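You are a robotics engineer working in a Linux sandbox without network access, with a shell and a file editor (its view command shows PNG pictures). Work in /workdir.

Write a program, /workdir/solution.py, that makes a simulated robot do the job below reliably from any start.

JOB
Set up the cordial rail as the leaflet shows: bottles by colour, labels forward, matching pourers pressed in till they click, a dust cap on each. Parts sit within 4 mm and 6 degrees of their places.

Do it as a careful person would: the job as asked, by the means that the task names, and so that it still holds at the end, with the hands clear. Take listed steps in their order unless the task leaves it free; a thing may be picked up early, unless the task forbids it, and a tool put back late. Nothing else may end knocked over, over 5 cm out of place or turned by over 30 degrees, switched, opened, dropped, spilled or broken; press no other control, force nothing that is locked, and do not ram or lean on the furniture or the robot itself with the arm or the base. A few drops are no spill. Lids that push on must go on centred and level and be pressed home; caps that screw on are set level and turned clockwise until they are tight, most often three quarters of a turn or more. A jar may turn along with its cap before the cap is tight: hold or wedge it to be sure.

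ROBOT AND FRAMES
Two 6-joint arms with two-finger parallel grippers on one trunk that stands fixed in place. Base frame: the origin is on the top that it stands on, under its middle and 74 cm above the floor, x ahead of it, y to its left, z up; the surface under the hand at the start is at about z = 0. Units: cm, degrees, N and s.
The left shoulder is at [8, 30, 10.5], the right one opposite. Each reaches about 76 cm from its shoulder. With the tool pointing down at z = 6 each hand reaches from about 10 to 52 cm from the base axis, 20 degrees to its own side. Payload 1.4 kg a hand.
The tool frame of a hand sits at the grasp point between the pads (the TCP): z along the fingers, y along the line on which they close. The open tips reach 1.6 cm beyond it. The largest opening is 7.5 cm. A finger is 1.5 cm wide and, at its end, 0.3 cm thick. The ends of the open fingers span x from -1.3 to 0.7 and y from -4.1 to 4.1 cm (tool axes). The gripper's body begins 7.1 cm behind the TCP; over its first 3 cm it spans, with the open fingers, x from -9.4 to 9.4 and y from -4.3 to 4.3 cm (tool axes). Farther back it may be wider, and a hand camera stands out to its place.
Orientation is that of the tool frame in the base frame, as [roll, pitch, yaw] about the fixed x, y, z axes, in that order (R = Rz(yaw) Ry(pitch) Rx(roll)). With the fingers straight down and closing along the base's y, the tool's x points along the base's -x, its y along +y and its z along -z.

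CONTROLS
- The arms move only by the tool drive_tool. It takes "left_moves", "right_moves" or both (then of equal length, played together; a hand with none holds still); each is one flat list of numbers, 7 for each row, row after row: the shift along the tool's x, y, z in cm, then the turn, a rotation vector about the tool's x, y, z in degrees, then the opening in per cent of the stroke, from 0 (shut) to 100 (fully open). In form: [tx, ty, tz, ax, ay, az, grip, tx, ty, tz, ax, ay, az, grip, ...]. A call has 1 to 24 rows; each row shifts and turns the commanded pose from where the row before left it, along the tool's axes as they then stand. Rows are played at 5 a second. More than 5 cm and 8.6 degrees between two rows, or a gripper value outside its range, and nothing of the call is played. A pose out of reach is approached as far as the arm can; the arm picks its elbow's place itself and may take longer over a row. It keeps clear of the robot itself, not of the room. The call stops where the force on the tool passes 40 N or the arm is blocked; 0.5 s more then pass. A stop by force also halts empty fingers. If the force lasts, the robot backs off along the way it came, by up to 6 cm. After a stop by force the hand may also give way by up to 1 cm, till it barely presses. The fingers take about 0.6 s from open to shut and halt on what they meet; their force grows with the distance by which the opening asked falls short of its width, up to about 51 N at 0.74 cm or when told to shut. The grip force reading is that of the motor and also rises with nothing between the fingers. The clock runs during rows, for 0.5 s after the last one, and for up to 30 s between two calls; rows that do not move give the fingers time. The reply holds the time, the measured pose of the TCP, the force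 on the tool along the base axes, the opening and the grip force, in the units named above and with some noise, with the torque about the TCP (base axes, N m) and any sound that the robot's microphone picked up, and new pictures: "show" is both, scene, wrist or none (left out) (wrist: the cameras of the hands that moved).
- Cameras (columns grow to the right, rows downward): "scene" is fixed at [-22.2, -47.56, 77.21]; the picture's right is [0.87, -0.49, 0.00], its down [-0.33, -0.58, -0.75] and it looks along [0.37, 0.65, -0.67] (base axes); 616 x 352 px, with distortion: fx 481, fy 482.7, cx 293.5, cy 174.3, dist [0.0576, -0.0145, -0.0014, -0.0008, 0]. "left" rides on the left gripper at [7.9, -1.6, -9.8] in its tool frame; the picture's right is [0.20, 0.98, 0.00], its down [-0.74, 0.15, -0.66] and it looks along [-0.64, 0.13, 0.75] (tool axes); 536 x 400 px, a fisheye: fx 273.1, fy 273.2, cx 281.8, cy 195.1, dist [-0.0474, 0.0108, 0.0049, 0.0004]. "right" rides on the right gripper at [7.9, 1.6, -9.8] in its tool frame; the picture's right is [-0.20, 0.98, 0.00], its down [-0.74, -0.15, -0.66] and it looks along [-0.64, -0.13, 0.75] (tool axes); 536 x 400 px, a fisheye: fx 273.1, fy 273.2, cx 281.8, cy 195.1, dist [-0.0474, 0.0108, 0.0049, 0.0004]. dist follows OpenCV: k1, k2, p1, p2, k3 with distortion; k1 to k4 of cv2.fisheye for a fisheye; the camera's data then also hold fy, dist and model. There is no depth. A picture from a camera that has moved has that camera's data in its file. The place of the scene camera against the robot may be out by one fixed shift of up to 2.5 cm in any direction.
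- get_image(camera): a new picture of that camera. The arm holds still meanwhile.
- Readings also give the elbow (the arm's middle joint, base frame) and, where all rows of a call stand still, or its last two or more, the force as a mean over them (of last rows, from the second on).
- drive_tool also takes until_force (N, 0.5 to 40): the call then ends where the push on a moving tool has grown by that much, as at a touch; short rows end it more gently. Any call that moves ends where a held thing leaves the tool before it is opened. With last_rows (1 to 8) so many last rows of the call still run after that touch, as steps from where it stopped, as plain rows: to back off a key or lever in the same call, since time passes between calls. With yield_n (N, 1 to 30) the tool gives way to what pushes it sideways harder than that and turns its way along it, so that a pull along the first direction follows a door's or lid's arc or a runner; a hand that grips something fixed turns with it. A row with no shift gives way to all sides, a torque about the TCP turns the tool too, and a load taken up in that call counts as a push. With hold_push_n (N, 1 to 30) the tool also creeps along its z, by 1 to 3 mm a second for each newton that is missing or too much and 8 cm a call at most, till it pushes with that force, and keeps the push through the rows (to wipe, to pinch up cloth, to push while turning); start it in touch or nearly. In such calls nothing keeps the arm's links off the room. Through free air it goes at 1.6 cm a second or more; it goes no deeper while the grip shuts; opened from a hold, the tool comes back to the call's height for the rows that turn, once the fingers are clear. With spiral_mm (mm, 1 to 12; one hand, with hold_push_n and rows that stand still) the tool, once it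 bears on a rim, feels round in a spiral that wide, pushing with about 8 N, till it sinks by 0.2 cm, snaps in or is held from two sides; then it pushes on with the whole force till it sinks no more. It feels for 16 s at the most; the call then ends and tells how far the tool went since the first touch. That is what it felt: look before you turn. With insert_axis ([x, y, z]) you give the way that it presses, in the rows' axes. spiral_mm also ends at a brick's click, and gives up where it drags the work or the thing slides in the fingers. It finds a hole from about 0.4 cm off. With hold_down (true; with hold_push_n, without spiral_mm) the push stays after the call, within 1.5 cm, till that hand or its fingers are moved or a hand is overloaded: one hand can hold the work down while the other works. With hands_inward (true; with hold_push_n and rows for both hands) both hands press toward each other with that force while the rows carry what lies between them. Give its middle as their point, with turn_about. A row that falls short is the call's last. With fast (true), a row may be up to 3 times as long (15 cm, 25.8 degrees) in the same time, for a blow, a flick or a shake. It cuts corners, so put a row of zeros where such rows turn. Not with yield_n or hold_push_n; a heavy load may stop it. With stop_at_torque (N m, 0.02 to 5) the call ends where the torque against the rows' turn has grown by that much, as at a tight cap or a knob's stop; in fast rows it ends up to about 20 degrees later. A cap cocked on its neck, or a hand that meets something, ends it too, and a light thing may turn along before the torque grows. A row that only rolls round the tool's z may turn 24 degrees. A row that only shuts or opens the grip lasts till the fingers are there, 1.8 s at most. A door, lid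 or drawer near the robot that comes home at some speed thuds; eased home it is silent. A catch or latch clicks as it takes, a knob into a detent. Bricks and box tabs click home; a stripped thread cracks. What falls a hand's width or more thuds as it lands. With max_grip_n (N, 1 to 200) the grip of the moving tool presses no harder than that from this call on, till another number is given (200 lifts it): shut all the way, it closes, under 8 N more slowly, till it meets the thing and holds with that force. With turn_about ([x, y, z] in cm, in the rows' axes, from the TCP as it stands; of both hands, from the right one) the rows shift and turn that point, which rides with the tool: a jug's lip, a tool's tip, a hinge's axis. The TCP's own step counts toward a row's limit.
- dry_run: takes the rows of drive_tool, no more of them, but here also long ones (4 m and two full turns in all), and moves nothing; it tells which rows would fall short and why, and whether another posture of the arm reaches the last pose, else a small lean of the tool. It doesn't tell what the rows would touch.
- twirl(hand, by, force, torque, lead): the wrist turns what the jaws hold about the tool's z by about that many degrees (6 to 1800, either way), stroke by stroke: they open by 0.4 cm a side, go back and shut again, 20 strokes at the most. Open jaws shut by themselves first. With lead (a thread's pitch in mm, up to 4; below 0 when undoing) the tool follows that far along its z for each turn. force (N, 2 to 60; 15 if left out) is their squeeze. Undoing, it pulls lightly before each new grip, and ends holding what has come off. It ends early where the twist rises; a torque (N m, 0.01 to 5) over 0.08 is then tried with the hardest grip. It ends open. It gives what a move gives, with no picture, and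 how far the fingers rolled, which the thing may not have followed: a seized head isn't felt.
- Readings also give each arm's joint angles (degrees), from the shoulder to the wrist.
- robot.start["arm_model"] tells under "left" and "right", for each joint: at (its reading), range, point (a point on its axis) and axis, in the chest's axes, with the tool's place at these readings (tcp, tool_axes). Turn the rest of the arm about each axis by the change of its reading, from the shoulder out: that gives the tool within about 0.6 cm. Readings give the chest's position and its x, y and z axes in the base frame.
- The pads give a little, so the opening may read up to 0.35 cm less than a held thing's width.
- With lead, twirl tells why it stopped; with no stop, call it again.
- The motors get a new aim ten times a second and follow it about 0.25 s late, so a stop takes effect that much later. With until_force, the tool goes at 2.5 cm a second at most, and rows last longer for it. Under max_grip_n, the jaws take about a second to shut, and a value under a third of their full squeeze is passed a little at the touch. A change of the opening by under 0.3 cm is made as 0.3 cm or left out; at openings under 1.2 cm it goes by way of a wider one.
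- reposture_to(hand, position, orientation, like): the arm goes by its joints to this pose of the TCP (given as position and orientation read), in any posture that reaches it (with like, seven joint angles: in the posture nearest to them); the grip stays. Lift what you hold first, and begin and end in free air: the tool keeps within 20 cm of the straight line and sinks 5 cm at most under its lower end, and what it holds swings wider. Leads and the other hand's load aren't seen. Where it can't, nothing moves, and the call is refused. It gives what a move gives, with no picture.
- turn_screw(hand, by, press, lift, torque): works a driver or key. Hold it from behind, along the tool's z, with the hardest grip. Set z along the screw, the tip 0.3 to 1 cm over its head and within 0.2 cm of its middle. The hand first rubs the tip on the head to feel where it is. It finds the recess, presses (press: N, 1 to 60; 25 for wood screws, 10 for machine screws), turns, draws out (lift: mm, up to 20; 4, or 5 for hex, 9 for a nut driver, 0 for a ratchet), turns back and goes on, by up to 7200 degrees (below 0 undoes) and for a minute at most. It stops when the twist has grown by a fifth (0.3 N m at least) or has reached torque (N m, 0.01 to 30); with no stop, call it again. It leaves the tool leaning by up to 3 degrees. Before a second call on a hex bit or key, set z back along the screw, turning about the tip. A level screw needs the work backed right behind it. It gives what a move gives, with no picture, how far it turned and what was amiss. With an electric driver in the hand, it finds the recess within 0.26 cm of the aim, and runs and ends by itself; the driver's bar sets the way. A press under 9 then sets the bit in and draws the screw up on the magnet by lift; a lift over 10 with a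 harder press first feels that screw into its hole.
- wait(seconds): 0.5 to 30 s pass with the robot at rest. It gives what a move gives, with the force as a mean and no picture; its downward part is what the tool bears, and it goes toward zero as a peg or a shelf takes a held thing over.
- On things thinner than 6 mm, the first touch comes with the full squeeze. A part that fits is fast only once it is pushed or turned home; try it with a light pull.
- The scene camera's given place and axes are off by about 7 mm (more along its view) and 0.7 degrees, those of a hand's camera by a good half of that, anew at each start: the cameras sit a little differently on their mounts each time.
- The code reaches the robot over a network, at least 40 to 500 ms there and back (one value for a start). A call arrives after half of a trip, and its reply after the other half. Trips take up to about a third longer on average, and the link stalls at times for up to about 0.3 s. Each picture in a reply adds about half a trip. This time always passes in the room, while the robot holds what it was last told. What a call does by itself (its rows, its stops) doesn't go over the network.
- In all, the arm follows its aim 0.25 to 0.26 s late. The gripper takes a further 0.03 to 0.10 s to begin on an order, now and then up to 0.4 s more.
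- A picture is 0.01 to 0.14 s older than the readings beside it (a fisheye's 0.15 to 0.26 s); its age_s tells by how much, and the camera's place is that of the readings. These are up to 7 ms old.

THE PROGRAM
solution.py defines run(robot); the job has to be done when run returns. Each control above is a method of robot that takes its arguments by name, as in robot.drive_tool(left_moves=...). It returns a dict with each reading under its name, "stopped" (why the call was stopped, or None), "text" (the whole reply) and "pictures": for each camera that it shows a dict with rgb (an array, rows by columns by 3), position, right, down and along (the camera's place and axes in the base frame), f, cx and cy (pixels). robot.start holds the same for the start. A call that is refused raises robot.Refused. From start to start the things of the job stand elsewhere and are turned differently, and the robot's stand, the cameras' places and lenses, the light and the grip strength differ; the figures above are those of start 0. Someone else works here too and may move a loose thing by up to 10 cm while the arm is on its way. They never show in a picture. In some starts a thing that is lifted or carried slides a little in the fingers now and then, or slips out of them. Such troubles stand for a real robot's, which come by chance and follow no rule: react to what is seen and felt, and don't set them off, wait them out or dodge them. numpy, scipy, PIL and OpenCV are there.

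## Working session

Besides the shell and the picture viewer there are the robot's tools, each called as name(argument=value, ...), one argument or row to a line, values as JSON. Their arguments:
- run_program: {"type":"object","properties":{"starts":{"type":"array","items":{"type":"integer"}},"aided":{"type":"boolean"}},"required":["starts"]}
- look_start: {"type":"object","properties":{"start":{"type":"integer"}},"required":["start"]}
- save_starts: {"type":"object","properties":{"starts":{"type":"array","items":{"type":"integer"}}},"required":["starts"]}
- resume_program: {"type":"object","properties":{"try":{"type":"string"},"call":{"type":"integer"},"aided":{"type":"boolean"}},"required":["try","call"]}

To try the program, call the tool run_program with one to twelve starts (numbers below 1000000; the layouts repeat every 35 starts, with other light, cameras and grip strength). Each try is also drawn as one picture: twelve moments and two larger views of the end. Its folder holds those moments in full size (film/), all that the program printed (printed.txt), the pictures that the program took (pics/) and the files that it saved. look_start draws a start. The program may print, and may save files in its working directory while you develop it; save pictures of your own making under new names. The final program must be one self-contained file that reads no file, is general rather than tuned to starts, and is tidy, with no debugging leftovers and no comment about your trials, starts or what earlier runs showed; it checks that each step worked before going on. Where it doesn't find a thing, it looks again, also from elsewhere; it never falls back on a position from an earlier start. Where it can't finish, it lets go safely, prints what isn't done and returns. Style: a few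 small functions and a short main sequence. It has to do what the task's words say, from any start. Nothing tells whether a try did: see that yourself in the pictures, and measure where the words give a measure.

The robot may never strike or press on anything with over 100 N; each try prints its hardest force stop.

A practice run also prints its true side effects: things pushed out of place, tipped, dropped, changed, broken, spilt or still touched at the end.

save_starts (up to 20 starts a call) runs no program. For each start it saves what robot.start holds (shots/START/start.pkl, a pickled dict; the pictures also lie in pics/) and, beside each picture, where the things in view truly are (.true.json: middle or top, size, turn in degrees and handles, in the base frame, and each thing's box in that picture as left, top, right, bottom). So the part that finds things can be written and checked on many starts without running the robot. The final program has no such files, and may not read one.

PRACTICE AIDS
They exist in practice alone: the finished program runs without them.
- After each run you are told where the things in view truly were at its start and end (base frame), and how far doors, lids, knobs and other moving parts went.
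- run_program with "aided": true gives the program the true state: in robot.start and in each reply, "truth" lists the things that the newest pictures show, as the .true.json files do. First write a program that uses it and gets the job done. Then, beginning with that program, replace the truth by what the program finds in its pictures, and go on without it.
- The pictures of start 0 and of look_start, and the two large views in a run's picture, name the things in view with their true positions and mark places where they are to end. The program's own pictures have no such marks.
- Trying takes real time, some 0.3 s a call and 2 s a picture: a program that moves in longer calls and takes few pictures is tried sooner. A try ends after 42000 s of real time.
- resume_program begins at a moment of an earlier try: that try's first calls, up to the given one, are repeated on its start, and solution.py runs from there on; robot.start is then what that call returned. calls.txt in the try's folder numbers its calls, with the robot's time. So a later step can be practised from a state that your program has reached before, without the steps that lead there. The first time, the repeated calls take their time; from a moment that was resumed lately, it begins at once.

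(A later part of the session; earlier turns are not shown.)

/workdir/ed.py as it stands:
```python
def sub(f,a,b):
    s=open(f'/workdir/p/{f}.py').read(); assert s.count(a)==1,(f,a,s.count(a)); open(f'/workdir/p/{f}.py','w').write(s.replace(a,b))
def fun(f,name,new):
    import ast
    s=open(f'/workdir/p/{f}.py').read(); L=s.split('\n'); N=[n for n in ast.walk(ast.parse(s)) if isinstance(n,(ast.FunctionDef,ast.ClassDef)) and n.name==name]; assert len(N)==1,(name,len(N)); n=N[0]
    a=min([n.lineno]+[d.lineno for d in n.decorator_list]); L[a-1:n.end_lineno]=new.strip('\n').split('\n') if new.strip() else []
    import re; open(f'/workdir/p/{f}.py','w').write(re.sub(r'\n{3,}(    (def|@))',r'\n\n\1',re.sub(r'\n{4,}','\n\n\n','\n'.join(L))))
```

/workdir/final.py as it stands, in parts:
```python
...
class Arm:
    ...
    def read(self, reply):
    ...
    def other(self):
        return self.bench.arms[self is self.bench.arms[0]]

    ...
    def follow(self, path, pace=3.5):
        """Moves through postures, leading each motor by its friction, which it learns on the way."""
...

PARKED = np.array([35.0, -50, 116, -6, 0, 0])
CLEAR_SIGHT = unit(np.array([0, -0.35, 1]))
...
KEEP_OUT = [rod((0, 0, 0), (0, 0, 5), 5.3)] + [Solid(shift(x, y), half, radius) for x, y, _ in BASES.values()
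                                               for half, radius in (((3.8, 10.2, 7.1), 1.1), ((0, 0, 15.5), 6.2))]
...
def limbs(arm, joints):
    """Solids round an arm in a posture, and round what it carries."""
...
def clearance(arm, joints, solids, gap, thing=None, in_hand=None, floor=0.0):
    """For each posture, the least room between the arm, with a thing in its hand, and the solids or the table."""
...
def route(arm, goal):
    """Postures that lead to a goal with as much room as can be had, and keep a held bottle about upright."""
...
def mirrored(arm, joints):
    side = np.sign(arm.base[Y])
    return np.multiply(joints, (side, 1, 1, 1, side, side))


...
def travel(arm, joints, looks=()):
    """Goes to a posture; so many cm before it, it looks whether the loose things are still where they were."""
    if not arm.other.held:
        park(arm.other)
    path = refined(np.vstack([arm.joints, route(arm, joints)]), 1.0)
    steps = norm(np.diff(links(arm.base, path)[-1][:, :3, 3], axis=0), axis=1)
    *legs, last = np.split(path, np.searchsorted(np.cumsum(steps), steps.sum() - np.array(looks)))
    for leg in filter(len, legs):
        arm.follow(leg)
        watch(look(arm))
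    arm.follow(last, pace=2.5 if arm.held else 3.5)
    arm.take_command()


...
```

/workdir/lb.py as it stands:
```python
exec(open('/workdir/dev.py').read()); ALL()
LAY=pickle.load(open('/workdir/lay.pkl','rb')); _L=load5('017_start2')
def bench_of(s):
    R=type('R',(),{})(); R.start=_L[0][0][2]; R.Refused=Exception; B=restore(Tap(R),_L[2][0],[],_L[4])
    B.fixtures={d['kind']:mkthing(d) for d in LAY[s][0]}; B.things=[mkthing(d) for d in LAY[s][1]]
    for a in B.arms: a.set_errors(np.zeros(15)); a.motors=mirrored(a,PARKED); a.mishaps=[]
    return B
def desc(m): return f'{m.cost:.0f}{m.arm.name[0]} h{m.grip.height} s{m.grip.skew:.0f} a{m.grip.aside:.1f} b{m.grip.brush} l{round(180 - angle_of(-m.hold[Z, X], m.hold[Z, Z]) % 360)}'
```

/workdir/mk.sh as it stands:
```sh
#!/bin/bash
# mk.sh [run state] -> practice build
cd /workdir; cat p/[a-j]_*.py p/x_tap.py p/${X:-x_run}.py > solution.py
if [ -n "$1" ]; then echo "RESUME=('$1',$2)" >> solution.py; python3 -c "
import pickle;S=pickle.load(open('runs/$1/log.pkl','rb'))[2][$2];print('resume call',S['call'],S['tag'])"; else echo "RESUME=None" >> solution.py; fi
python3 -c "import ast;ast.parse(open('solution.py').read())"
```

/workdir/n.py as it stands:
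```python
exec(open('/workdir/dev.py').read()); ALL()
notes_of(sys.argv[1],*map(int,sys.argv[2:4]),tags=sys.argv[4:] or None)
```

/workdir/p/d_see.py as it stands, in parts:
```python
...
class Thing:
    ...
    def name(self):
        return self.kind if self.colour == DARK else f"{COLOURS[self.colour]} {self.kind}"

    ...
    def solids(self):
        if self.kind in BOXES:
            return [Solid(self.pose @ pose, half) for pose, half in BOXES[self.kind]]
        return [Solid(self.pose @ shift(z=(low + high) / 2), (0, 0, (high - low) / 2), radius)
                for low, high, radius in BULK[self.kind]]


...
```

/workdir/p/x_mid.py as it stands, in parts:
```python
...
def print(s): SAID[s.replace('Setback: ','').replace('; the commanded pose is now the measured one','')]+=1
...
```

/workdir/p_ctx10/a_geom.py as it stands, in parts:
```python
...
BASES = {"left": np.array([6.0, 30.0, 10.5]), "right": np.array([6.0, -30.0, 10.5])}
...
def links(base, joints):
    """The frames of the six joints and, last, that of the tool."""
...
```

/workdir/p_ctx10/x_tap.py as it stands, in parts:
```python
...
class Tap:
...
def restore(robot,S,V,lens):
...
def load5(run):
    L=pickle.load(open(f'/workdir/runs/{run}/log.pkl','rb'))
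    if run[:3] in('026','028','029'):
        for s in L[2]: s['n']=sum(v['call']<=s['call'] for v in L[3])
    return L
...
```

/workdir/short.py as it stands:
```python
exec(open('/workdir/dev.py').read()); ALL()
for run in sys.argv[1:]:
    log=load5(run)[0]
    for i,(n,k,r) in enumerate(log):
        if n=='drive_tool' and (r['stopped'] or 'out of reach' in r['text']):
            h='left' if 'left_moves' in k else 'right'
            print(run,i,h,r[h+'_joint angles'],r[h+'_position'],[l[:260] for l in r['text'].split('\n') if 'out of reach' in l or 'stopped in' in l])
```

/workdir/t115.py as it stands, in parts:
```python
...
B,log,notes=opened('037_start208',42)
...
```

resume_program(
  try="046_start1015",
  call=1617,
  aided=true,
)

```text
start 1015: the program ran to its end; ended at 8438 s after 2679 calls; force stops 0; side effects: none; picture: runs/047_start1015/film.png
truly, at the start (base frame, cm): cherry cordial bottle middle [23.0, 60.1, 8.3], turned 82.0 degrees; black dust cap middle [6.5, 14.3, 2.6], turned 86.0 degrees; lemon cordial bottle middle [7.3, 50.7, 8.3], turned -171.0 degrees; black dust cap middle [15.3, -11.4, 3.4], turned 71.0 degrees; mint cordial bottle middle [8.7, 59.5, 8.3], turned -173.0 degrees; violet cordial bottle middle [30.8, 54.1, 8.3], turned 99.0 degrees; black dust cap middle [9.2, -12.3, 3.4], turned -91.0 degrees; red pourer middle [20.4, -6.6, 4.8], turned -91.0 degrees; yellow pourer middle [26.6, 0.5, 1.5], turned 69.0 degrees; green pourer middle [20.2, -12.6, 4.8], turned -91.0 degrees; purple pourer middle [36.1, -7.1, 1.5], turned 75.0 degrees; leaflet middle [45.2, 20.3, 13.3], turned -84.0 degrees; pourer holder middle [17.8, -9.5, 1.5], turned -91.0 degrees
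truly, at the end (base frame, cm): cherry cordial bottle middle [21.1, 37.4, 8.8], turned -90.0 degrees; black dust cap middle [9.0, 11.2, 0.9], turned -141.0 degrees; lemon cordial bottle middle [21.0, 29.0, 8.8], turned -91.0 degrees; black dust cap middle [20.9, 28.9, 20.9], turned 21.0 degrees; mint cordial bottle middle [40.0, -13.0, 8.3], turned -78.0 degrees; black dust cap middle [20.8, 12.3, 20.8], turned 12.0 degrees; violet cordial bottle middle [20.9, 12.4, 8.8], turned -93.0 degrees; black dust cap middle [21.0, 37.5, 20.8], turned 41.0 degrees; red pourer middle [21.1, 37.4, 18.8], turned 3.0 degrees; yellow pourer middle [21.0, 29.0, 18.8], turned -140.0 degrees; green pourer middle [20.8, 20.6, 2.5], turned -105.0 degrees; purple pourer middle [20.9, 12.4, 18.8], turned -91.0 degrees
stopped in row 2 (right hand): the held thing left the tool | the right arm fell short x7 | the green bottle had to be searched for | the green pourer is not between the fingers x2 | stopped in row 19 (left hand): the held thing left the tool | the green bottle does not go in x6 | the left arm fell short x2 | While freeing the hands: the right arm finds no free way x2 | the green bottle cannot be set down as it is held | stopped in row 8 (right hand): the held thing left the tool | Not done: the bottle of the green cordial, the pourer of the green cordial, the cap of the green cordial
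```

```bash
cd /workdir && export OMP_NUM_THREADS=1; python3 n.py 047_start1015 0 620 move setback examine inspect press 2>&1 | cut -c1-190 | head -90
```

```text
3 examine cap v328 1 | true [14.2, -27.2, 0.9] t90 y-170 err [0.12 0.93 1.67] tilt 0.0
6 examine cap v329 1 | true [14.2, -27.2, 0.9] t90 y-170 err [-0.23 -0.11 -0.37] tilt 91.0
13 examine cap v331 1 | true [46.6, -14.3, 2.6] t0 y14 err [ 0.15  0.08 -0.2 ] tilt 0.0
16 examine cap v332 1 | true [46.6, -14.3, 2.6] t0 y14 err [-0.12 -0.13 -0.15] tilt 0.0
16 move cap 3.68 right h3.7/s0/a0.0/b0 50 True
76 press cap -27 False [ 0.3  -0.13  0.35] [ -0.13   7.61   6.39  12.76 -12.82   1.04] 1.73
92 inspect purple bottle v348 0.76 [ 0.14 -0.11  0.93] -90.85 | true [20.8, 12.4, 8.8] t0 y-91 err [-0.18 -0.07  0.15] tilt 1.0
92 inspect purple pourer v348 0.85 [0.03 0.02 0.  ] -92.65 | true [20.8, 12.4, 18.8] t0 y-89 err [-0.04 -0.07  0.23] tilt 0.5
92 inspect cap v348 0.72 [0.04 0.02 0.  ] -97.08 | true [20.8, 12.4, 20.8] t0 y14 err [-0.08 -0.07  0.24] tilt 0.4
98 examine cap v349 1 | true [14.2, -27.2, 0.9] t90 y-170 err [-0.16 -0.21 -0.17] tilt 88.4
101 examine cap v350 1 | true [14.2, -27.2, 0.9] t90 y-170 err [-0.06  0.1  -0.13] tilt 90.2
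105 move cap 22.62 right h4.2/s-20/a0.0/b0 58 False
122 setback  stopped in row 2 (right hand): the held thing left the tool; the commanded pose is now the measured one
130 examine cap v356 1 | true [35.1, -27.2, 0.9] t89 y-114 err [-0.15 -0.04 -0.16] tilt 90.1
133 examine cap v357 1 | true [35.1, -27.2, 0.9] t89 y-114 err [-0.13  0.04 -0.07] tilt 90.1
139 examine cap v359 1 | true [35.1, -27.2, 0.9] t89 y-114 err [-0.02  0.08 -0.18] tilt 88.5
142 examine cap v360 1 | true [35.1, -27.2, 0.9] t89 y-114 err [ 0.07 -0.32 -0.3 ] tilt 89.2
145 move cap 12.35 right h4.2/s0/a0.0/b0 90 True
203 inspect yellow bottle v376 0.73 [ 0.18 -0.13  0.36] -90.27 | true [21.0, 29.0, 8.8] t0 y-91 err [-0.26 -0.15  0.06] tilt 1.1
203 inspect yellow pourer v376 0.84 [0.06 0.12 0.  ] -89.29 | true [21.0, 29.0, 18.9] t0 y-141 err [-0.09 -0.2   0.13] tilt 0.4
203 inspect cap v376 0.86 [0.09 1.04 0.  ] -91.14 | true [20.9, 29.0, 21.9] t4 y20 err [-0.01 -0.29  0.18] tilt 2.8
213 inspect yellow bottle v378 0.73 [ 0.2  -0.14  0.49] -90.46 | true [21.0, 29.0, 8.8] t0 y-91 err [-0.27 -0.13  0.11] tilt 1.2
213 inspect yellow pourer v378 0.86 [0.06 0.12 0.  ] -79.45 | true [21.0, 29.0, 18.9] t0 y-141 err [-0.08 -0.17  0.18] tilt 0.6
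213 inspect cap v378 0.90 [0.08 1.06 0.  ] -75.90 | true [20.9, 29.0, 21.9] t4 y20 err [ 0.   -0.24  0.24] tilt 3.1
217 setback  the right arm fell short
228 inspect yellow bottle v380 0.71 [ 0.21 -0.16  0.78] -90.67 | true [21.0, 29.0, 8.8] t0 y-91 err [-0.35 -0.1   0.07] tilt 1.2
228 inspect yellow pourer v380 0.82 [0.07 0.11 0.  ] -81.16 | true [21.0, 29.0, 18.9] t0 y-141 err [-0.17 -0.08  0.13] tilt 0.2
228 inspect cap v380 0.85 [0.06 1.06 0.  ] -90.68 | true [20.9, 29.0, 21.9] t4 y20 err [-0.09 -0.13  0.19] tilt 2.7
238 inspect yellow bottle v382 0.72 [ 0.2  -0.15  0.59] -90.53 | true [21.0, 29.0, 8.8] t0 y-91 err [-0.26 -0.15  0.1 ] tilt 1.2
238 inspect yellow pourer v382 0.86 [0.06 0.1  0.  ] -89.85 | true [21.0, 29.0, 18.9] t0 y-141 err [-0.08 -0.14  0.15] tilt 0.1
238 inspect cap v382 0.89 [0.07 1.06 0.  ] -86.73 | true [20.9, 29.0, 21.9] t4 y20 err [ 0.   -0.2   0.21] tilt 3.0
242 setback  the right arm fell short
253 inspect yellow bottle v384 0.75 [ 0.16 -0.15  0.6 ] -90.39 | true [21.0, 29.0, 8.8] t0 y-91 err [-0.29 -0.06  0.13] tilt 1.2
253 inspect yellow pourer v384 0.87 [0.05 0.11 0.  ] -91.20 | true [21.0, 29.0, 18.9] t0 y-141 err [-0.13 -0.11  0.19] tilt 0.1
253 inspect cap v384 0.83 [0.07 1.04 0.  ] -77.27 | true [20.9, 29.0, 21.9] t4 y20 err [-0.05 -0.17  0.23] tilt 2.6
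263 inspect yellow bottle v386 0.74 [ 0.19 -0.14  0.85] -90.67 | true [21.0, 29.0, 8.8] t0 y-91 err [-0.22 -0.14  0.12] tilt 1.2
263 inspect yellow pourer v386 0.86 [0.05 0.11 0.  ] -90.42 | true [21.0, 29.0, 18.9] t0 y-141 err [-0.05 -0.15  0.18] tilt 0.3
263 inspect cap v386 0.89 [0.07 1.05 0.  ] -85.63 | true [20.9, 29.0, 21.9] t4 y20 err [ 0.03 -0.22  0.23] tilt 3.0
267 setback  the right arm fell short
278 inspect yellow bottle v388 0.70 [ 0.18 -0.12  0.35] -90.23 | true [21.0, 29.0, 8.8] t0 y-91 err [-0.36 -0.02  0.2 ] tilt 1.4
278 inspect yellow pourer v388 0.87 [0.07 0.1  0.  ] -89.23 | true [21.0, 29.0, 18.9] t0 y-141 err [-0.16 -0.05  0.25] tilt 0.2
278 inspect cap v388 0.95 [0.07 1.03 0.  ] -88.77 | true [20.9, 29.0, 21.9] t4 y20 err [-0.06 -0.12  0.27] tilt 2.9
288 inspect yellow bottle v390 0.71 [ 0.19 -0.13  0.62] -90.53 | true [21.0, 29.0, 8.8] t0 y-91 err [-0.39 -0.01  0.17] tilt 1.4
288 inspect yellow pourer v390 0.87 [0.06 0.12 0.  ] -78.87 | true [21.0, 29.0, 18.9] t0 y-141 err [-0.19 -0.02  0.23] tilt 0.3
288 inspect cap v390 0.92 [0.07 1.04 0.  ] -75.87 | true [20.9, 29.0, 21.9] t4 y20 err [-0.11 -0.09  0.27] tilt 3.0
292 setback  the right arm fell short
306 inspect yellow bottle v392 0.73 [ 0.2  -0.13  1.73] -91.77 | true [21.0, 29.0, 8.8] t0 y-91 err [-0.16 -0.19  0.03] tilt 0.7
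306 inspect yellow pourer v392 0.86 [0.06 0.12 0.  ] -101.15 | true [21.0, 29.0, 18.9] t0 y-141 err [-0.04 -0.2   0.1 ] tilt 0.2
306 inspect cap v392 0.92 [0.07 1.07 0.  ] -90.83 | true [20.9, 29.0, 21.9] t4 y20 err [ 0.04 -0.27  0.17] tilt 2.9
316 inspect yellow bottle v394 0.73 [ 0.19 -0.15  0.74] -90.75 | true [21.0, 29.0, 8.8] t0 y-91 err [-0.15 -0.1   0.1 ] tilt 1.0
316 inspect yellow pourer v394 0.84 [0.08 0.13 0.  ] -90.47 | true [21.0, 29.0, 18.9] t0 y-141 err [ 0.04 -0.13  0.18] tilt 0.3
316 inspect cap v394 0.90 [0.07 1.07 0.  ] -86.25 | true [20.9, 29.0, 21.9] t4 y20 err [ 0.13 -0.2   0.25] tilt 3.1
320 setback  the right arm fell short
331 inspect yellow bottle v396 0.70 [ 0.21 -0.16  0.64] -90.59 | true [21.0, 29.0, 8.8] t0 y-91 err [-0.36 -0.07  0.13] tilt 1.4
331 inspect yellow pourer v396 0.81 [0.05 0.13 0.  ] -80.60 | true [21.0, 29.0, 18.9] t0 y-141 err [-0.19 -0.08  0.21] tilt 0.1
331 inspect cap v396 0.92 [0.09 1.01 0.  ] -69.93 | true [20.9, 29.0, 21.9] t4 y20 err [-0.09 -0.16  0.22] tilt 2.8
341 inspect yellow bottle v398 0.71 [ 0.2  -0.15  0.61] -90.56 | true [21.0, 29.0, 8.8] t0 y-91 err [-0.22 -0.13  0.08] tilt 1.3
341 inspect yellow pourer v398 0.84 [0.05 0.13 0.  ] -89.84 | true [21.0, 29.0, 18.9] t0 y-141 err [-0.06 -0.16  0.16] tilt 0.2
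341 inspect cap v398 0.88 [0.09 1.04 0.  ] -78.34 | true [20.9, 29.0, 21.9] t4 y20 err [ 0.04 -0.24  0.2 ] tilt 3.1
345 setback  the right arm fell short
356 inspect yellow bottle v400 0.75 [ 0.24 -0.14  2.26] -92.11 | true [21.0, 29.0, 8.8] t0 y-91 err [-0.24 -0.09  0.16] tilt 0.9
356 inspect yellow pourer v400 0.85 [0.05 0.1  0.  ] -91.53 | true [21.0, 29.0, 18.9] t0 y-141 err [-0.09 -0.1   0.22] tilt 0.1
356 inspect cap v400 0.86 [0.07 1.07 0.  ] -92.75 | true [20.9, 29.0, 21.9] t4 y20 err [-0.01 -0.18  0.29] tilt 2.9
366 inspect yellow bottle v402 0.75 [ 0.23 -0.13  0.51] -90.48 | true [21.0, 29.0, 8.8] t0 y-91 err [-0.32 -0.06  0.2 ] tilt 1.2
366 inspect yellow pourer v402 0.86 [0.06 0.12 0.  ] -90.00 | true [21.0, 29.0, 18.9] t0 y-141 err [-0.13 -0.09  0.27] tilt 0.2
366 inspect cap v402 0.86 [0.07 1.05 0.  ] -94.64 | true [20.9, 29.0, 21.9] t4 y20 err [-0.04 -0.16  0.32] tilt 3.1
393 press cap -18 True [0.48 0.06 0.49] [-0.18  6.74  5.65 13.86 -5.37  0.53] 1.66
406 inspect yellow bottle v407 0.73 [ 0.24 -0.16  1.25] -91.25 | true [21.0, 29.0, 8.8] t0 y-91 err [-0.22 -0.12  0.2 ] tilt 1.0
406 inspect yellow pourer v407 0.87 [ 0.04 -0.01  0.  ] -80.81 | true [21.0, 29.0, 18.8] t0 y-140 err [-0.06 -0.14  0.24] tilt 0.3
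406 inspect cap v407 0.88 [0.1  0.08 0.  ] -91.11 | true [20.9, 28.9, 20.9] t3 y21 err [ 0.02 -0.14  0.21] tilt 2.5
414 inspect red bottle v409 0.77 [ 0.26 -0.11  5.32] -84.40 | true [21.2, 37.6, 8.8] t0 y-85 err [-0.22 -0.02  0.29] tilt 0.8
414 inspect red pourer v409 0.83 [0.03 0.03 0.  ] -73.91 | true [21.2, 37.6, 18.8] t0 y9 err [-0.11 -0.05  0.37] tilt 0.5
414 inspect cap v409 0.66 [0.04 0.06 0.  ] -64.22 | true [21.1, 37.6, 20.8] t0 y46 err [-0.01 -0.01  0.43] tilt 0.4
422 inspect red bottle v411 0.76 [ 0.23 -0.1   4.68] -84.96 | true [21.2, 37.6, 8.8] t0 y-85 err [-0.34 -0.1   0.29] tilt 1.0
422 inspect red pourer v411 0.86 [0.04 0.01 0.  ] -84.25 | true [21.2, 37.6, 18.8] t0 y9 err [-0.19 -0.12  0.35] tilt 0.4
422 inspect cap v411 0.78 [0.04 0.04 0.  ] -85.05 | true [21.1, 37.6, 20.8] t0 y46 err [-0.09 -0.09  0.38] tilt 0.6
432 inspect yellow bottle v413 0.72 [ 0.19 -0.12  0.06] -89.92 | true [21.0, 29.0, 8.8] t0 y-91 err [-0.27 -0.05  0.19] tilt 1.3
432 inspect yellow pourer v413 0.84 [ 0.04 -0.02  0.  ] -89.00 | true [21.0, 29.0, 18.8] t0 y-140 err [-0.1  -0.1   0.23] tilt 0.2
432 inspect cap v413 0.89 [0.09 0.1  0.  ] -93.77 | true [20.9, 28.9, 20.9] t3 y21 err [-0.02 -0.09  0.23] tilt 2.3
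443 inspect green bottle v415 0.11 [ 0.21 -0.02 89.24] -179.04 | true [14.7, 67.6, 2.6] t90 y140 err [  5.91 -46.43   6.49] tilt 0.2
443 inspect green pourer v415 0.07 [0.   0.15 0.  ] -90.02 | true [19.0, 18.8, 3.4] t52 y-125 err [ 1.72  2.06 15.78] tilt 0.0
443 inspect cap v415 0.05 [0.03 1.03 0.  ] -105.14 | true [20.9, 28.9, 20.9] t3 y21 err [-0.12 -8.06  1.16] tilt 0.0
453 inspect green bottle v417 0.11 [ 0.09 -0.   91.75] 178.39 | true [14.7, 67.6, 2.6] t90 y140 err [  6.11 -47.05   6.33] tilt 0.6
453 inspect green pourer v417 0.07 [0.   0.15 0.  ] -90.02 | true [19.0, 18.8, 3.4] t52 y-125 err [ 1.72  2.06 15.78] tilt 0.0
453 inspect cap v417 0.07 [0.47 0.96 0.  ] -105.13 | true [20.8, 12.4, 20.8] t0 y14 err [0.34 8.18 1.19] tilt 0.3
462 inspect purple bottle v419 0.76 [ 0.15 -0.1   0.77] -90.76 | true [20.8, 12.4, 8.8] t0 y-91 err [-0.39  0.04  0.11] tilt 1.0
462 inspect purple pourer v419 0.87 [0.03 0.01 0.  ] -89.47 | true [20.8, 12.4, 18.8] t0 y-89 err [-0.26  0.04  0.17] tilt 0.5
462 inspect cap v419 0.78 [ 0.04 -0.01  0.  ] -87.62 | true [20.8, 12.4, 20.8] t0 y14 err [-0.3   0.05  0.17] tilt 0.2
468 examine green bottle v420 0 | true [14.7, 67.6, 2.6] t90 y140 err [  5.9  -46.68   5.65] tilt 1.3
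474 examine green bottle v421 0 | true [14.7, 67.6, 2.6] t90 y140 err [  5.9  -46.68   5.65] tilt 1.3
```

View /workdir/runs/047_start1015/film.png

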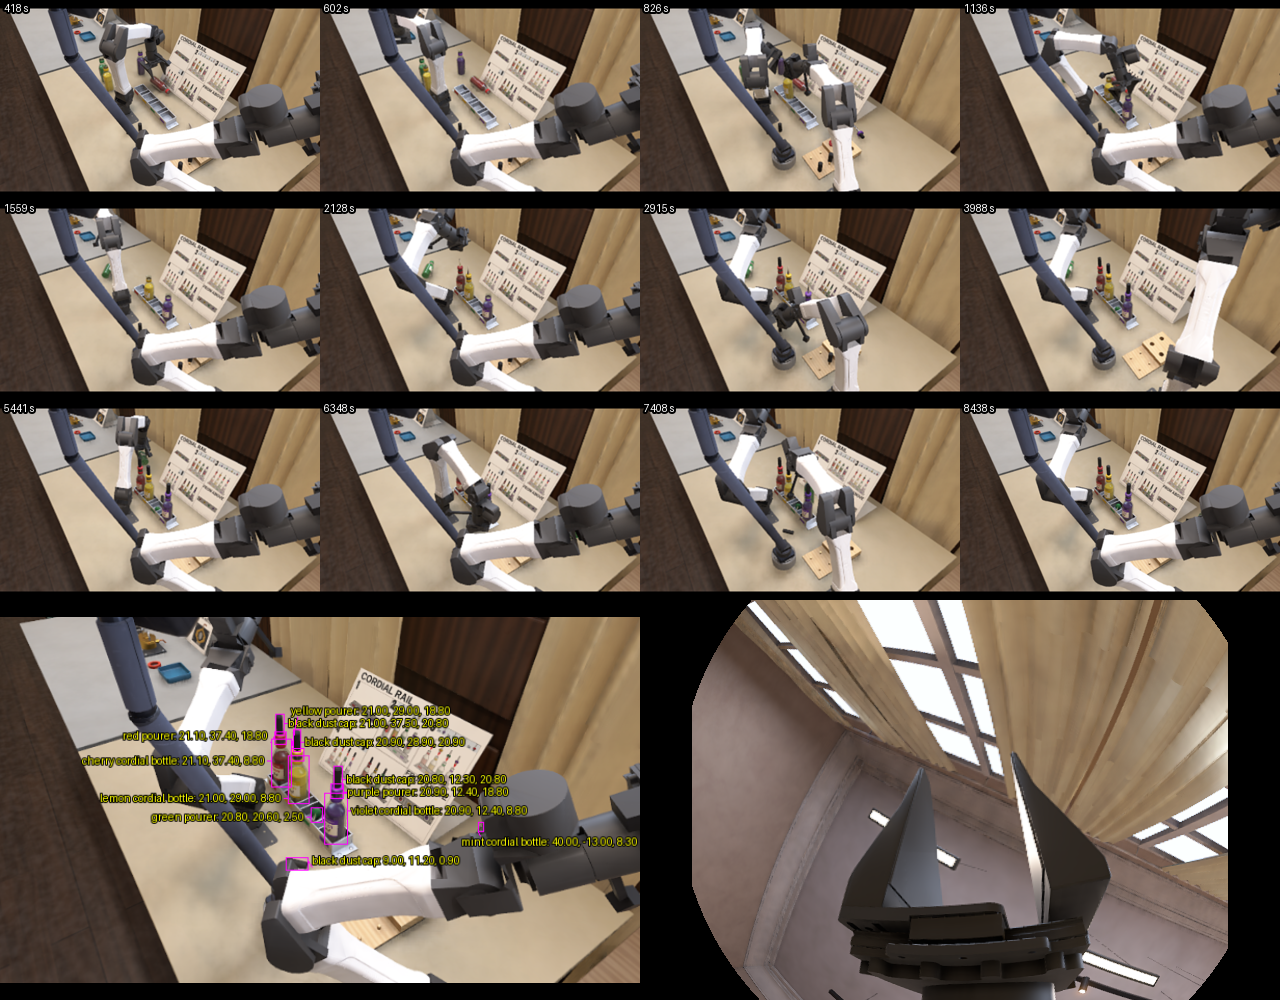

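```bash
cd /workdir && export OMP_NUM_THREADS=1; python3 short.py 047_start1015 043_start341 043_start418 2>&1 | grep -v "left the tool" | sed 's/hand out of reach, approached as far as the arm can://' | cut -c1-230 | head -30; cat cl.py
```

```text
047_start1015 217 right [89.4, 33.6, 0.0, 53.6, 38.4, 141.5, 26.9] [18.3, 24.08, 25.2] ['right  row 11 (row 11: the arm would meet the other arm; short by 0.5 cm and 0.0 degrees)']
047_start1015 242 right [89.7, 33.2, 0.0, 54.3, 38.7, 140.7, 27.6] [17.86, 24.08, 25.03] ['right  row 12 (row 12: the arm would meet the other arm; short by 0.5 cm and 0.0 degrees)']
047_start1015 267 right [89.0, 32.9, 0.0, 56.5, 35.5, 139.9, 25.5] [18.44, 24.33, 24.51] ['right  row 18 (row 18: the arm would meet the other arm; short by 0.6 cm and 1.0 degrees)']
047_start1015 292 right [89.8, 33.8, 0.0, 52.4, 38.6, 142.7, 25.5] [18.29, 24.0, 26.0] ['right  row 11 (row 11: the arm would meet the other arm; short by 1.4 cm and 0.0 degrees)']
047_start1015 320 right [88.2, 34.3, 0.0, 52.7, 38.6, 140.0, 28.5] [19.1, 24.4, 24.96] ['right  row 16 (row 16: the arm would meet the other arm; short by 0.7 cm and 1.0 degrees)']
047_start1015 345 right [88.9, 34.0, 0.0, 52.8, 38.7, 142.5, 29.0] [18.93, 24.03, 25.42] ['right  row 12 (row 12: the arm would meet the other arm; short by 1.4 cm and 2.0 degrees)']
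047_start1015 1492 left [-7.1, -14.7, 0.0, 71.3, 77.5, 53.8, -23.5] [32.19, 24.77, 36.44] ['left  row 22 (row 22: the arm would meet the other arm; short by 0.4 cm and 1.0 degrees)']
047_start1015 1565 right [86.9, 37.1, 0.0, 59.6, 50.6, 157.6, 50.7] [22.76, 18.94, 18.94] ['right  row 2 (row 2: the arm would meet the other arm; short by 0.3 cm and 1.0 degrees)']
047_start1015 1619 left [-8.6, -18.2, 0.0, 102.5, -9.4, 88.5, 1.6] [47.49, 35.74, 45.97] ['left  row 24 (row 24: the arm would meet the other arm; short by 0.5 cm and 1.0 degrees)']
043_start341 443 left [57.0, 12.0, 0.0, 96.9, 56.0, 129.1, 76.0] [32.5, 2.41, 11.56] ['left  row 2 (row 2: the arm would meet the other arm; short by 0.6 cm and 0.0 degrees)']
043_start341 1142 left [74.1, -9.7, 0.0, 130.7, 37.9, 51.6, -67.8] [6.91, 0.78, 7.05] ["left  row 1 (row 1: the arm would meet the robot's body; short by 0.4 cm and 0.0 degrees)"]
043_start341 1143 left [74.1, -9.7, 0.0, 130.7, 37.9, 51.6, -67.8] [6.91, 0.78, 7.05] ["left  row 1 (row 1: the arm would meet the robot's body; short by 1.7 cm and 3.0 degrees)"]
043_start418 1071 left [88.7, 43.3, 0.0, 30.2, 75.0, 129.9, 48.2] [15.28, -20.82, 21.92] ['left  row 19 (row 19: the arm would meet the other arm; short by 0.5 cm and 0.0 degrees)']
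043_start418 1830 left [90.0, 29.5, 0.0, 51.4, 32.3, 127.4, 13.4] [15.29, -26.08, 30.96] ['left  row 20 (row 20: the arm would meet the other arm; short by 1.5 cm and 0.0 degrees)']
043_start418 1887 left [88.8, 31.0, 0.0, 47.6, 30.9, 126.3, 14.7] [16.12, -27.06, 32.64] ['left  row 14 (row 14: the arm would meet the other arm; short by 1.7 cm and 1.0 degrees)']
043_start418 1946 left [81.2, 40.8, 0.0, 27.3, 49.2, 93.2, 0.2] [15.95, -28.22, 30.31] ['left  row 17 (row 17: the arm would meet the other arm; short by 0.6 cm and 1.0 degrees)']
# cl.py RUN arm calls... : least clearance of the body balls at these calls
exec(open('/workdir/dev.py').read()); ALL()
run=sys.argv[1]; calls=list(map(int,sys.argv[3:])); S=load5(run)[2]; k=[i for i,s in enumerate(S) if s['call']<=calls[0]][-1]
B,log,notes=opened(run,k); a=B.arms[sys.argv[2]=='right']; a.held=None
named=[(t.name,s) for t in [*B.fixtures.values(),*B.things] for s in t.solids()]
for c in calls:
    if a.name+'_position' not in log[c][2]: continue
    a.read(log[c][2]); F=links(a.base,a.joints); R=[]
    for i,own in body_balls(a.name,a.gap).items():
        P=apply(F[i],own[:,:3])
        for n,s in named+[('table',None)]:
            d=(s.distance(P) if s else P[:,2])-own[:,3]; R.append((round(d.min(),2),n,i,own[d.argmin()]))
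    print(c,a.tool[:3,3],*[f'{r[0]} {r[1]} f{r[2]} {r[3]}' for r in sorted(R,key=lambda r:r[0])[:3]],sep=' | ')
```

```bash
cd /workdir && export OMP_NUM_THREADS=1 && cat > t126.py <<'E'
exec(open('/workdir/lb.py').read())
for run in sys.argv[1:]:
    log,notes,S,V,lens=load5(run); R=type('R',(),{})(); R.start=log[0][2]; R.Refused=Exception; B=restore(Tap(R),S[1],[],lens)
    for i,(n,k,r) in enumerate(log):
        if n=='drive_tool' and 'other arm' in r['text']:
            a=B.arms['right_moves' in k]; o=a.other; a.held=o.held=None; a.read(r); o.read(r)
            f=lambda q:[clearance(a,a.motors[None],[s],a.gap,floor=-99)[0] for s in limbs(o,q)[:4]]
            base=clearance(a,a.motors[None],KEEP_OUT,a.gap,floor=-99)[0]
            print(run[:3]+run[9:],i,a.name[0],np.round(mirrored(o,o.motors)).astype(int),np.round(f(o.motors),1),f'base {base:.1f} |',*[f'{min(f(mirrored(o,np.r_[s,PARKED[1:]]))):.1f}' for s in (70,35,15,0,-20)])
E
python3 t126.py 047_start1015 043_start341 043_start418 039_start348 039_start383 037_start208 037_start315 2>&1 | head -50
```

```text
0471015 217 r [ 34 -50 116  -5   1   2] [-0.5 -3.5  2.8 10. ] base 5.9 | -6.7 -3.5 -2.4 -1.9 -2.8
0471015 242 r [ 35 -50 116  -6   1   2] [-0.8 -3.5  3.1 10. ] base 6.0 | -7.0 -3.6 -2.4 -1.9 -2.6
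0471015 267 r [ 35 -50 116  -5   2   1] [-0.5 -3.5  3.1 10. ] base 5.5 | -6.3 -3.5 -2.3 -1.8 -2.7
0471015 292 r [ 36 -50 116  -5   2   1] [-0.5 -3.4  2.5 10. ] base 6.3 | -6.6 -3.4 -2.3 -1.9 -2.8
0471015 320 r [ 35 -50 116  -5   1   1] [-0.6 -3.3  2.3 10. ] base 5.5 | -6.3 -3.3 -2.4 -2.1 -3.3
0471015 345 r [ 34 -50 116  -5   1   1] [-0.6 -3.4  2.3 10. ] base 5.6 | -6.6 -3.4 -2.4 -2.0 -3.1
0471015 1492 l [-87  37  56  57 -68 -54] [10.  10.   4.9 10. ] base 9.6 | 10.0 10.0 10.0 10.0 10.0
0471015 1565 r [ 15 -21 101  80  41  36] [-2.5 -1.7  3.7  6.3] base 3.9 | -6.7 -2.2 -0.7 0.1 0.7
0471015 1619 l [-87  42  48  62 -69 -56] [10.   9.4  4.2 10. ] base 9.3 | 10.0 10.0 10.0 10.0 10.0
043341 443 l [-28 -20 125  31  37  58] [10.  10.  -2.2  0.3] base 9.0 | 10.0 10.0 10.0 10.0 10.0
043418 1071 l [ 35 -50 116  -6  -1  -1] [ 0.4 -3.1  1.8 10. ] base 8.1 | -7.1 -3.1 -2.4 -2.4 -3.6
043418 1830 l [ 34 -50 116  -6  -1  -1] [ 2.7 -1.6 -0.3 10. ] base 8.5 | -4.1 -1.6 -1.9 -3.2 -4.2
043418 1887 l [ 35 -50 116  -6   0  -1] [ 2.9 -1.3 -1.4 10. ] base 8.5 | -3.2 -1.4 -2.9 -3.8 -5.3
043418 1946 l [ 35 -50 116  -6   0  -1] [ 8.5 -0.8 -1.8 10. ] base 8.4 | -0.9 -1.8 -2.7 -3.6 -4.8
039348 2302 l [ 35 -50 116  -6   0   0] [ 4.1 -1.4 -0.8 10. ] base 8.3 | -2.1 -1.4 -2.8 -3.4 -4.3
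039348 2453 l [ 35 -50 116  -6   1   0] [ 2.4 -1.5 -1.  10. ] base 8.2 | -3.6 -1.5 -3.0 -3.7 -4.8
039383 1132 l [ 35 -50 116  -6  -1  -1] [-0.  -3.4  0.3 10. ] base 4.8 | -5.5 -3.4 -3.1 -3.9 -4.9
039383 1183 l [ 35 -50 116  -6  -1  -1] [ 0.  -3.5  0.4 10. ] base 5.1 | -5.5 -3.5 -3.1 -3.9 -4.9
039383 1270 l [ 35 -50 116  -6   0  -2] [ 0.1 10.  10.  10. ] base 1.0 | -0.3 0.0 0.2 0.3 0.3
039383 2779 l [ 35 -50 116  -6  -1  -1] [-0.5 -1.5  5.8 10. ] base 8.2 | -6.4 -1.5 -0.0 0.9 0.9
037208 639 l [ 35 -50 116  -6   0  -2] [-0.4 -3.6  0.8 10. ] base 4.9 | -6.0 -3.6 -3.1 -3.4 -4.7
037208 694 l [ 35 -50 116  -6   0  -2] [-0.3 -3.7  1.1 10. ] base 4.6 | -6.0 -3.7 -3.1 -3.0 -4.5
037208 827 l [ 35 -50 116  -5   0  -2] [ 0.7 10.  10.  10. ] base 0.8 | -0.2 0.7 1.3 1.9 2.4
037208 843 l [ 35 -50 116  -5   0  -2] [ 0.7 10.  10.  10. ] base 0.9 | -0.1 0.7 1.4 2.0 2.4
037208 887 l [ 35 -50 116  -5   0  -2] [ 0.5 10.  10.  10. ] base 0.7 | -0.2 0.5 1.3 1.9 2.3
037208 1609 l [ 36 -50 116  -6   0  -2] [ 0.4 -3.3  9.5 10. ] base 5.0 | -9.0 -3.1 -0.1 1.6 3.0
037208 1615 l [ 35 -50 116  -6   0  -2] [ 0.4 -2.3  5.3 10. ] base 8.2 | -5.0 -2.2 -0.8 -0.1 -0.8
037315 1152 r [ 35 -49 116  -5   1   1] [ 0.5 -3.1  1.3 10. ] base 7.6 | -6.2 -3.1 -2.6 -3.1 -4.3
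```

```bash
cd /workdir && export OMP_NUM_THREADS=1 && sed -i 's/np.r_\[s,PARKED\[1:\]\]))):.1f}. for s in (70,35,15,0,-20)/np.r_[s,0,0]))):.1f}'"'"' for s in ((35,-50,116,-6),(90,0,60,0),(90,15,45,0),(110,15,45,0),(135,15,45,0),(135,0,60,0))/' t126.py && python3 t126.py 047_start1015 043_start418 039_start348 039_start383 037_start208 037_start315 2>&1 | cut -d'|' -f2 | paste -sd'|' ; python3 - <<'E'
exec(open('/workdir/p/a_geom.py').read()); np.set_printoptions(precision=0,suppress=True)
for q in ((35,-50,116,-6,0,0),(90,0,60,0,0,0),(110,15,45,0,0,0),(135,15,45,0,0,0),(135,-27,100,78,25,-105),(100,-27,100,78,25,-105),(95,-40,103,80,0,-15)): print(q,*[f[:3,3] for f in links(BASES['left'],np.array(q,float))[2:5]+links(BASES['left'],np.array(q,float))[6:]])
E
ls start0/pics shots | head -20
```

```text
 -3.5 -0.4 4.1 4.5 4.5 -0.0| -3.6 -0.5 3.9 4.4 4.4 -0.2| -3.5 -0.4 3.9 4.4 4.3 -0.0| -3.4 -0.5 4.2 4.7 4.6 -0.2| -3.3 0.1 4.1 4.7 4.6 0.4| -3.4 0.1 4.2 4.8 4.7 0.4| 10.0 10.0 10.0 10.0 10.0 10.0| -2.2 -2.1 3.0 3.1 2.5 -2.4| 10.0 10.0 10.0 10.0 10.0 10.0| -3.1 -0.2 6.0 6.1 5.5 -0.3| -1.6 0.3 5.6 6.4 6.3 0.3| -1.4 0.4 5.6 6.6 6.4 0.4| -1.8 0.8 4.7 6.4 7.8 1.8| -1.4 0.1 5.5 6.5 6.5 0.5| -1.5 -0.2 5.4 6.1 6.0 0.1| -3.4 -2.1 1.7 2.6 3.0 -1.4| -3.5 -1.9 2.0 2.9 3.2 -1.2| 0.0 0.3 0.4 1.2 1.9 1.3| -1.5 2.7 8.0 8.0 7.3 2.7| -3.6 -2.3 1.6 2.4 2.8 -1.5| -3.7 -2.3 1.7 2.5 2.8 -1.5| 0.7 0.5 1.0 1.7 2.4 1.5| 0.7 0.7 1.2 2.0 2.7 1.7| 0.5 0.9 1.6 2.3 2.8 1.8| -3.1 2.6 5.6 5.7 5.1 2.2| -2.2 2.8 8.0 8.1 6.7 2.3| -3.1 0.7 5.4 5.8 5.5 0.9
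(35, -50, 116, -6, 0, 0) [-9. 20. 27.] [ 7. 31. 43.] [13. 35. 47.] [26. 44. 51.]
(90, 0, 60, 0, 0, 0) [ 6. 32. 37.] [ 6. 50. 54.] [ 6. 57. 58.] [ 6. 73. 63.]
(110, 15, 45, 0, 0, 0) [ 3. 38. 36.] [-3. 55. 53.] [-5. 61. 57.] [-11.  77.  62.]
(135, 15, 45, 0, 0, 0) [-0. 36. 36.] [-13.  49.  53.] [-18.  54.  57.] [-29.  65.  62.]
(135, -27, 100, 78, 25, -105) [13. 23. 34.] [-2. 38. 47.] [-5. 41. 40.] [-2. 54. 29.]
(100, -27, 100, 78, 25, -105) [ 8. 20. 34.] [ 4. 42. 47.] [ 3. 45. 40.] [13. 54. 29.]
(95, -40, 103, 80, 0, -15) [ 7. 15. 31.] [ 6. 34. 47.] [ 5. 39. 41.] [ 6. 45. 25.]
shots:
0
1
10
1015
11
12
13
14
15
16
17
18
19
2
20
200
201
202
204
```

```bash
cd /workdir && export OMP_NUM_THREADS=1 && python3 - <<'E'
exec(open('ed.py').read())
sub('f_move','PARKED = np.array([35.0, -50, 116, -6, 0, 0])','PARKED, LEANING_AWAY = (35, -50, 116, -6, 0, 0), (115, 15, 45, 0, 0, 0)')
fun('f_move','park','''
def park(arm, *coming):
    """Folds an arm over its base, or leans it away if the other one needs that room now or in a coming posture."""
    room = clearance(arm.other, np.array([arm.other.joints, *coming]), limbs(arm, mirrored(arm, PARKED)), arm.other.gap, floor=-9)
    posture = mirrored(arm, PARKED if room.min() > 2 else LEANING_AWAY)
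    if np.abs(arm.joints - posture).max() > 10:
        arm.follow(route(arm, posture))
''')
sub('f_move','''    if not arm.other.held:
        park(arm.other)''','''    if not arm.other.held:
        park(arm.other, joints)''')
E
cat > t127.py <<'E'
exec(open('/workdir/lb.py').read())
for run in sys.argv[1:]:
    log,notes,S,V,lens=load5(run); R=type('R',(),{})(); R.start=log[0][2]; R.Refused=Exception; B=restore(Tap(R),S[1],[],lens); out=[]
    for a in B.arms:
        Q=[]
        for n,k,r in log:
            if n=='reposture_to' and k['hand']==a.name: a.read(r); Q.append(a.motors)
        c,d=(clearance(a,np.array(Q),limbs(a.other,mirrored(a.other,P)),4,floor=-9) for P in (PARKED,LEANING_AWAY)); out.append(f'{a.name} {(c<2).sum()}/{len(c)} min {c.min():.1f} -> {d[c<2].min() if (c<2).any() else 0:.1f}')
    print(run,*out,'| own room',[round(clearance(a,mirrored(a,LEANING_AWAY)[None],B.solids(),4)[0]) for a in B.arms])
E
python3 t127.py $(ls runs | grep -E "^043") 046_start1015 037_start318 037_start322
```

```text
043_start335 left 0/85 min 6.7 -> 0.0 right 0/68 min 6.3 -> 0.0 | own room [10, 10]
043_start336 left 0/113 min 5.8 -> 0.0 right 0/49 min 8.7 -> 0.0 | own room [10, 10]
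043_start337 left 1/50 min 1.4 -> 7.0 right 1/67 min 2.0 -> 6.2 | own room [10, 10]
043_start338 left 0/27 min 3.9 -> 0.0 right 0/104 min 10.0 -> 0.0 | own room [10, 10]
043_start339 left 1/79 min 0.6 -> 5.7 right 0/70 min 6.3 -> 0.0 | own room [10, 10]
043_start340 left 0/38 min 5.6 -> 0.0 right 0/97 min 2.1 -> 0.0 | own room [10, 10]
043_start341 left 0/133 min 3.8 -> 0.0 right 0/26 min 10.0 -> 0.0 | own room [10, 10]
043_start342 left 0/64 min 6.4 -> 0.0 right 0/74 min 9.5 -> 0.0 | own room [10, 10]
043_start418 left 8/147 min -0.4 -> 0.4 right 0/92 min 4.1 -> 0.0 | own room [10, 10]
046_start1015 left 0/109 min 5.7 -> 0.0 right 1/129 min 1.5 -> 4.1 | own room [10, 10]
037_start318 left 0/118 min 8.6 -> 0.0 right 0/23 min 10.0 -> 0.0 | own room [10, 10]
037_start322 left 0/63 min 3.3 -> 0.0 right 0/85 min 6.9 -> 0.0 | own room [10, 10]
```

```bash
cd /workdir && ./mk.sh
```

```text
(no output)
```

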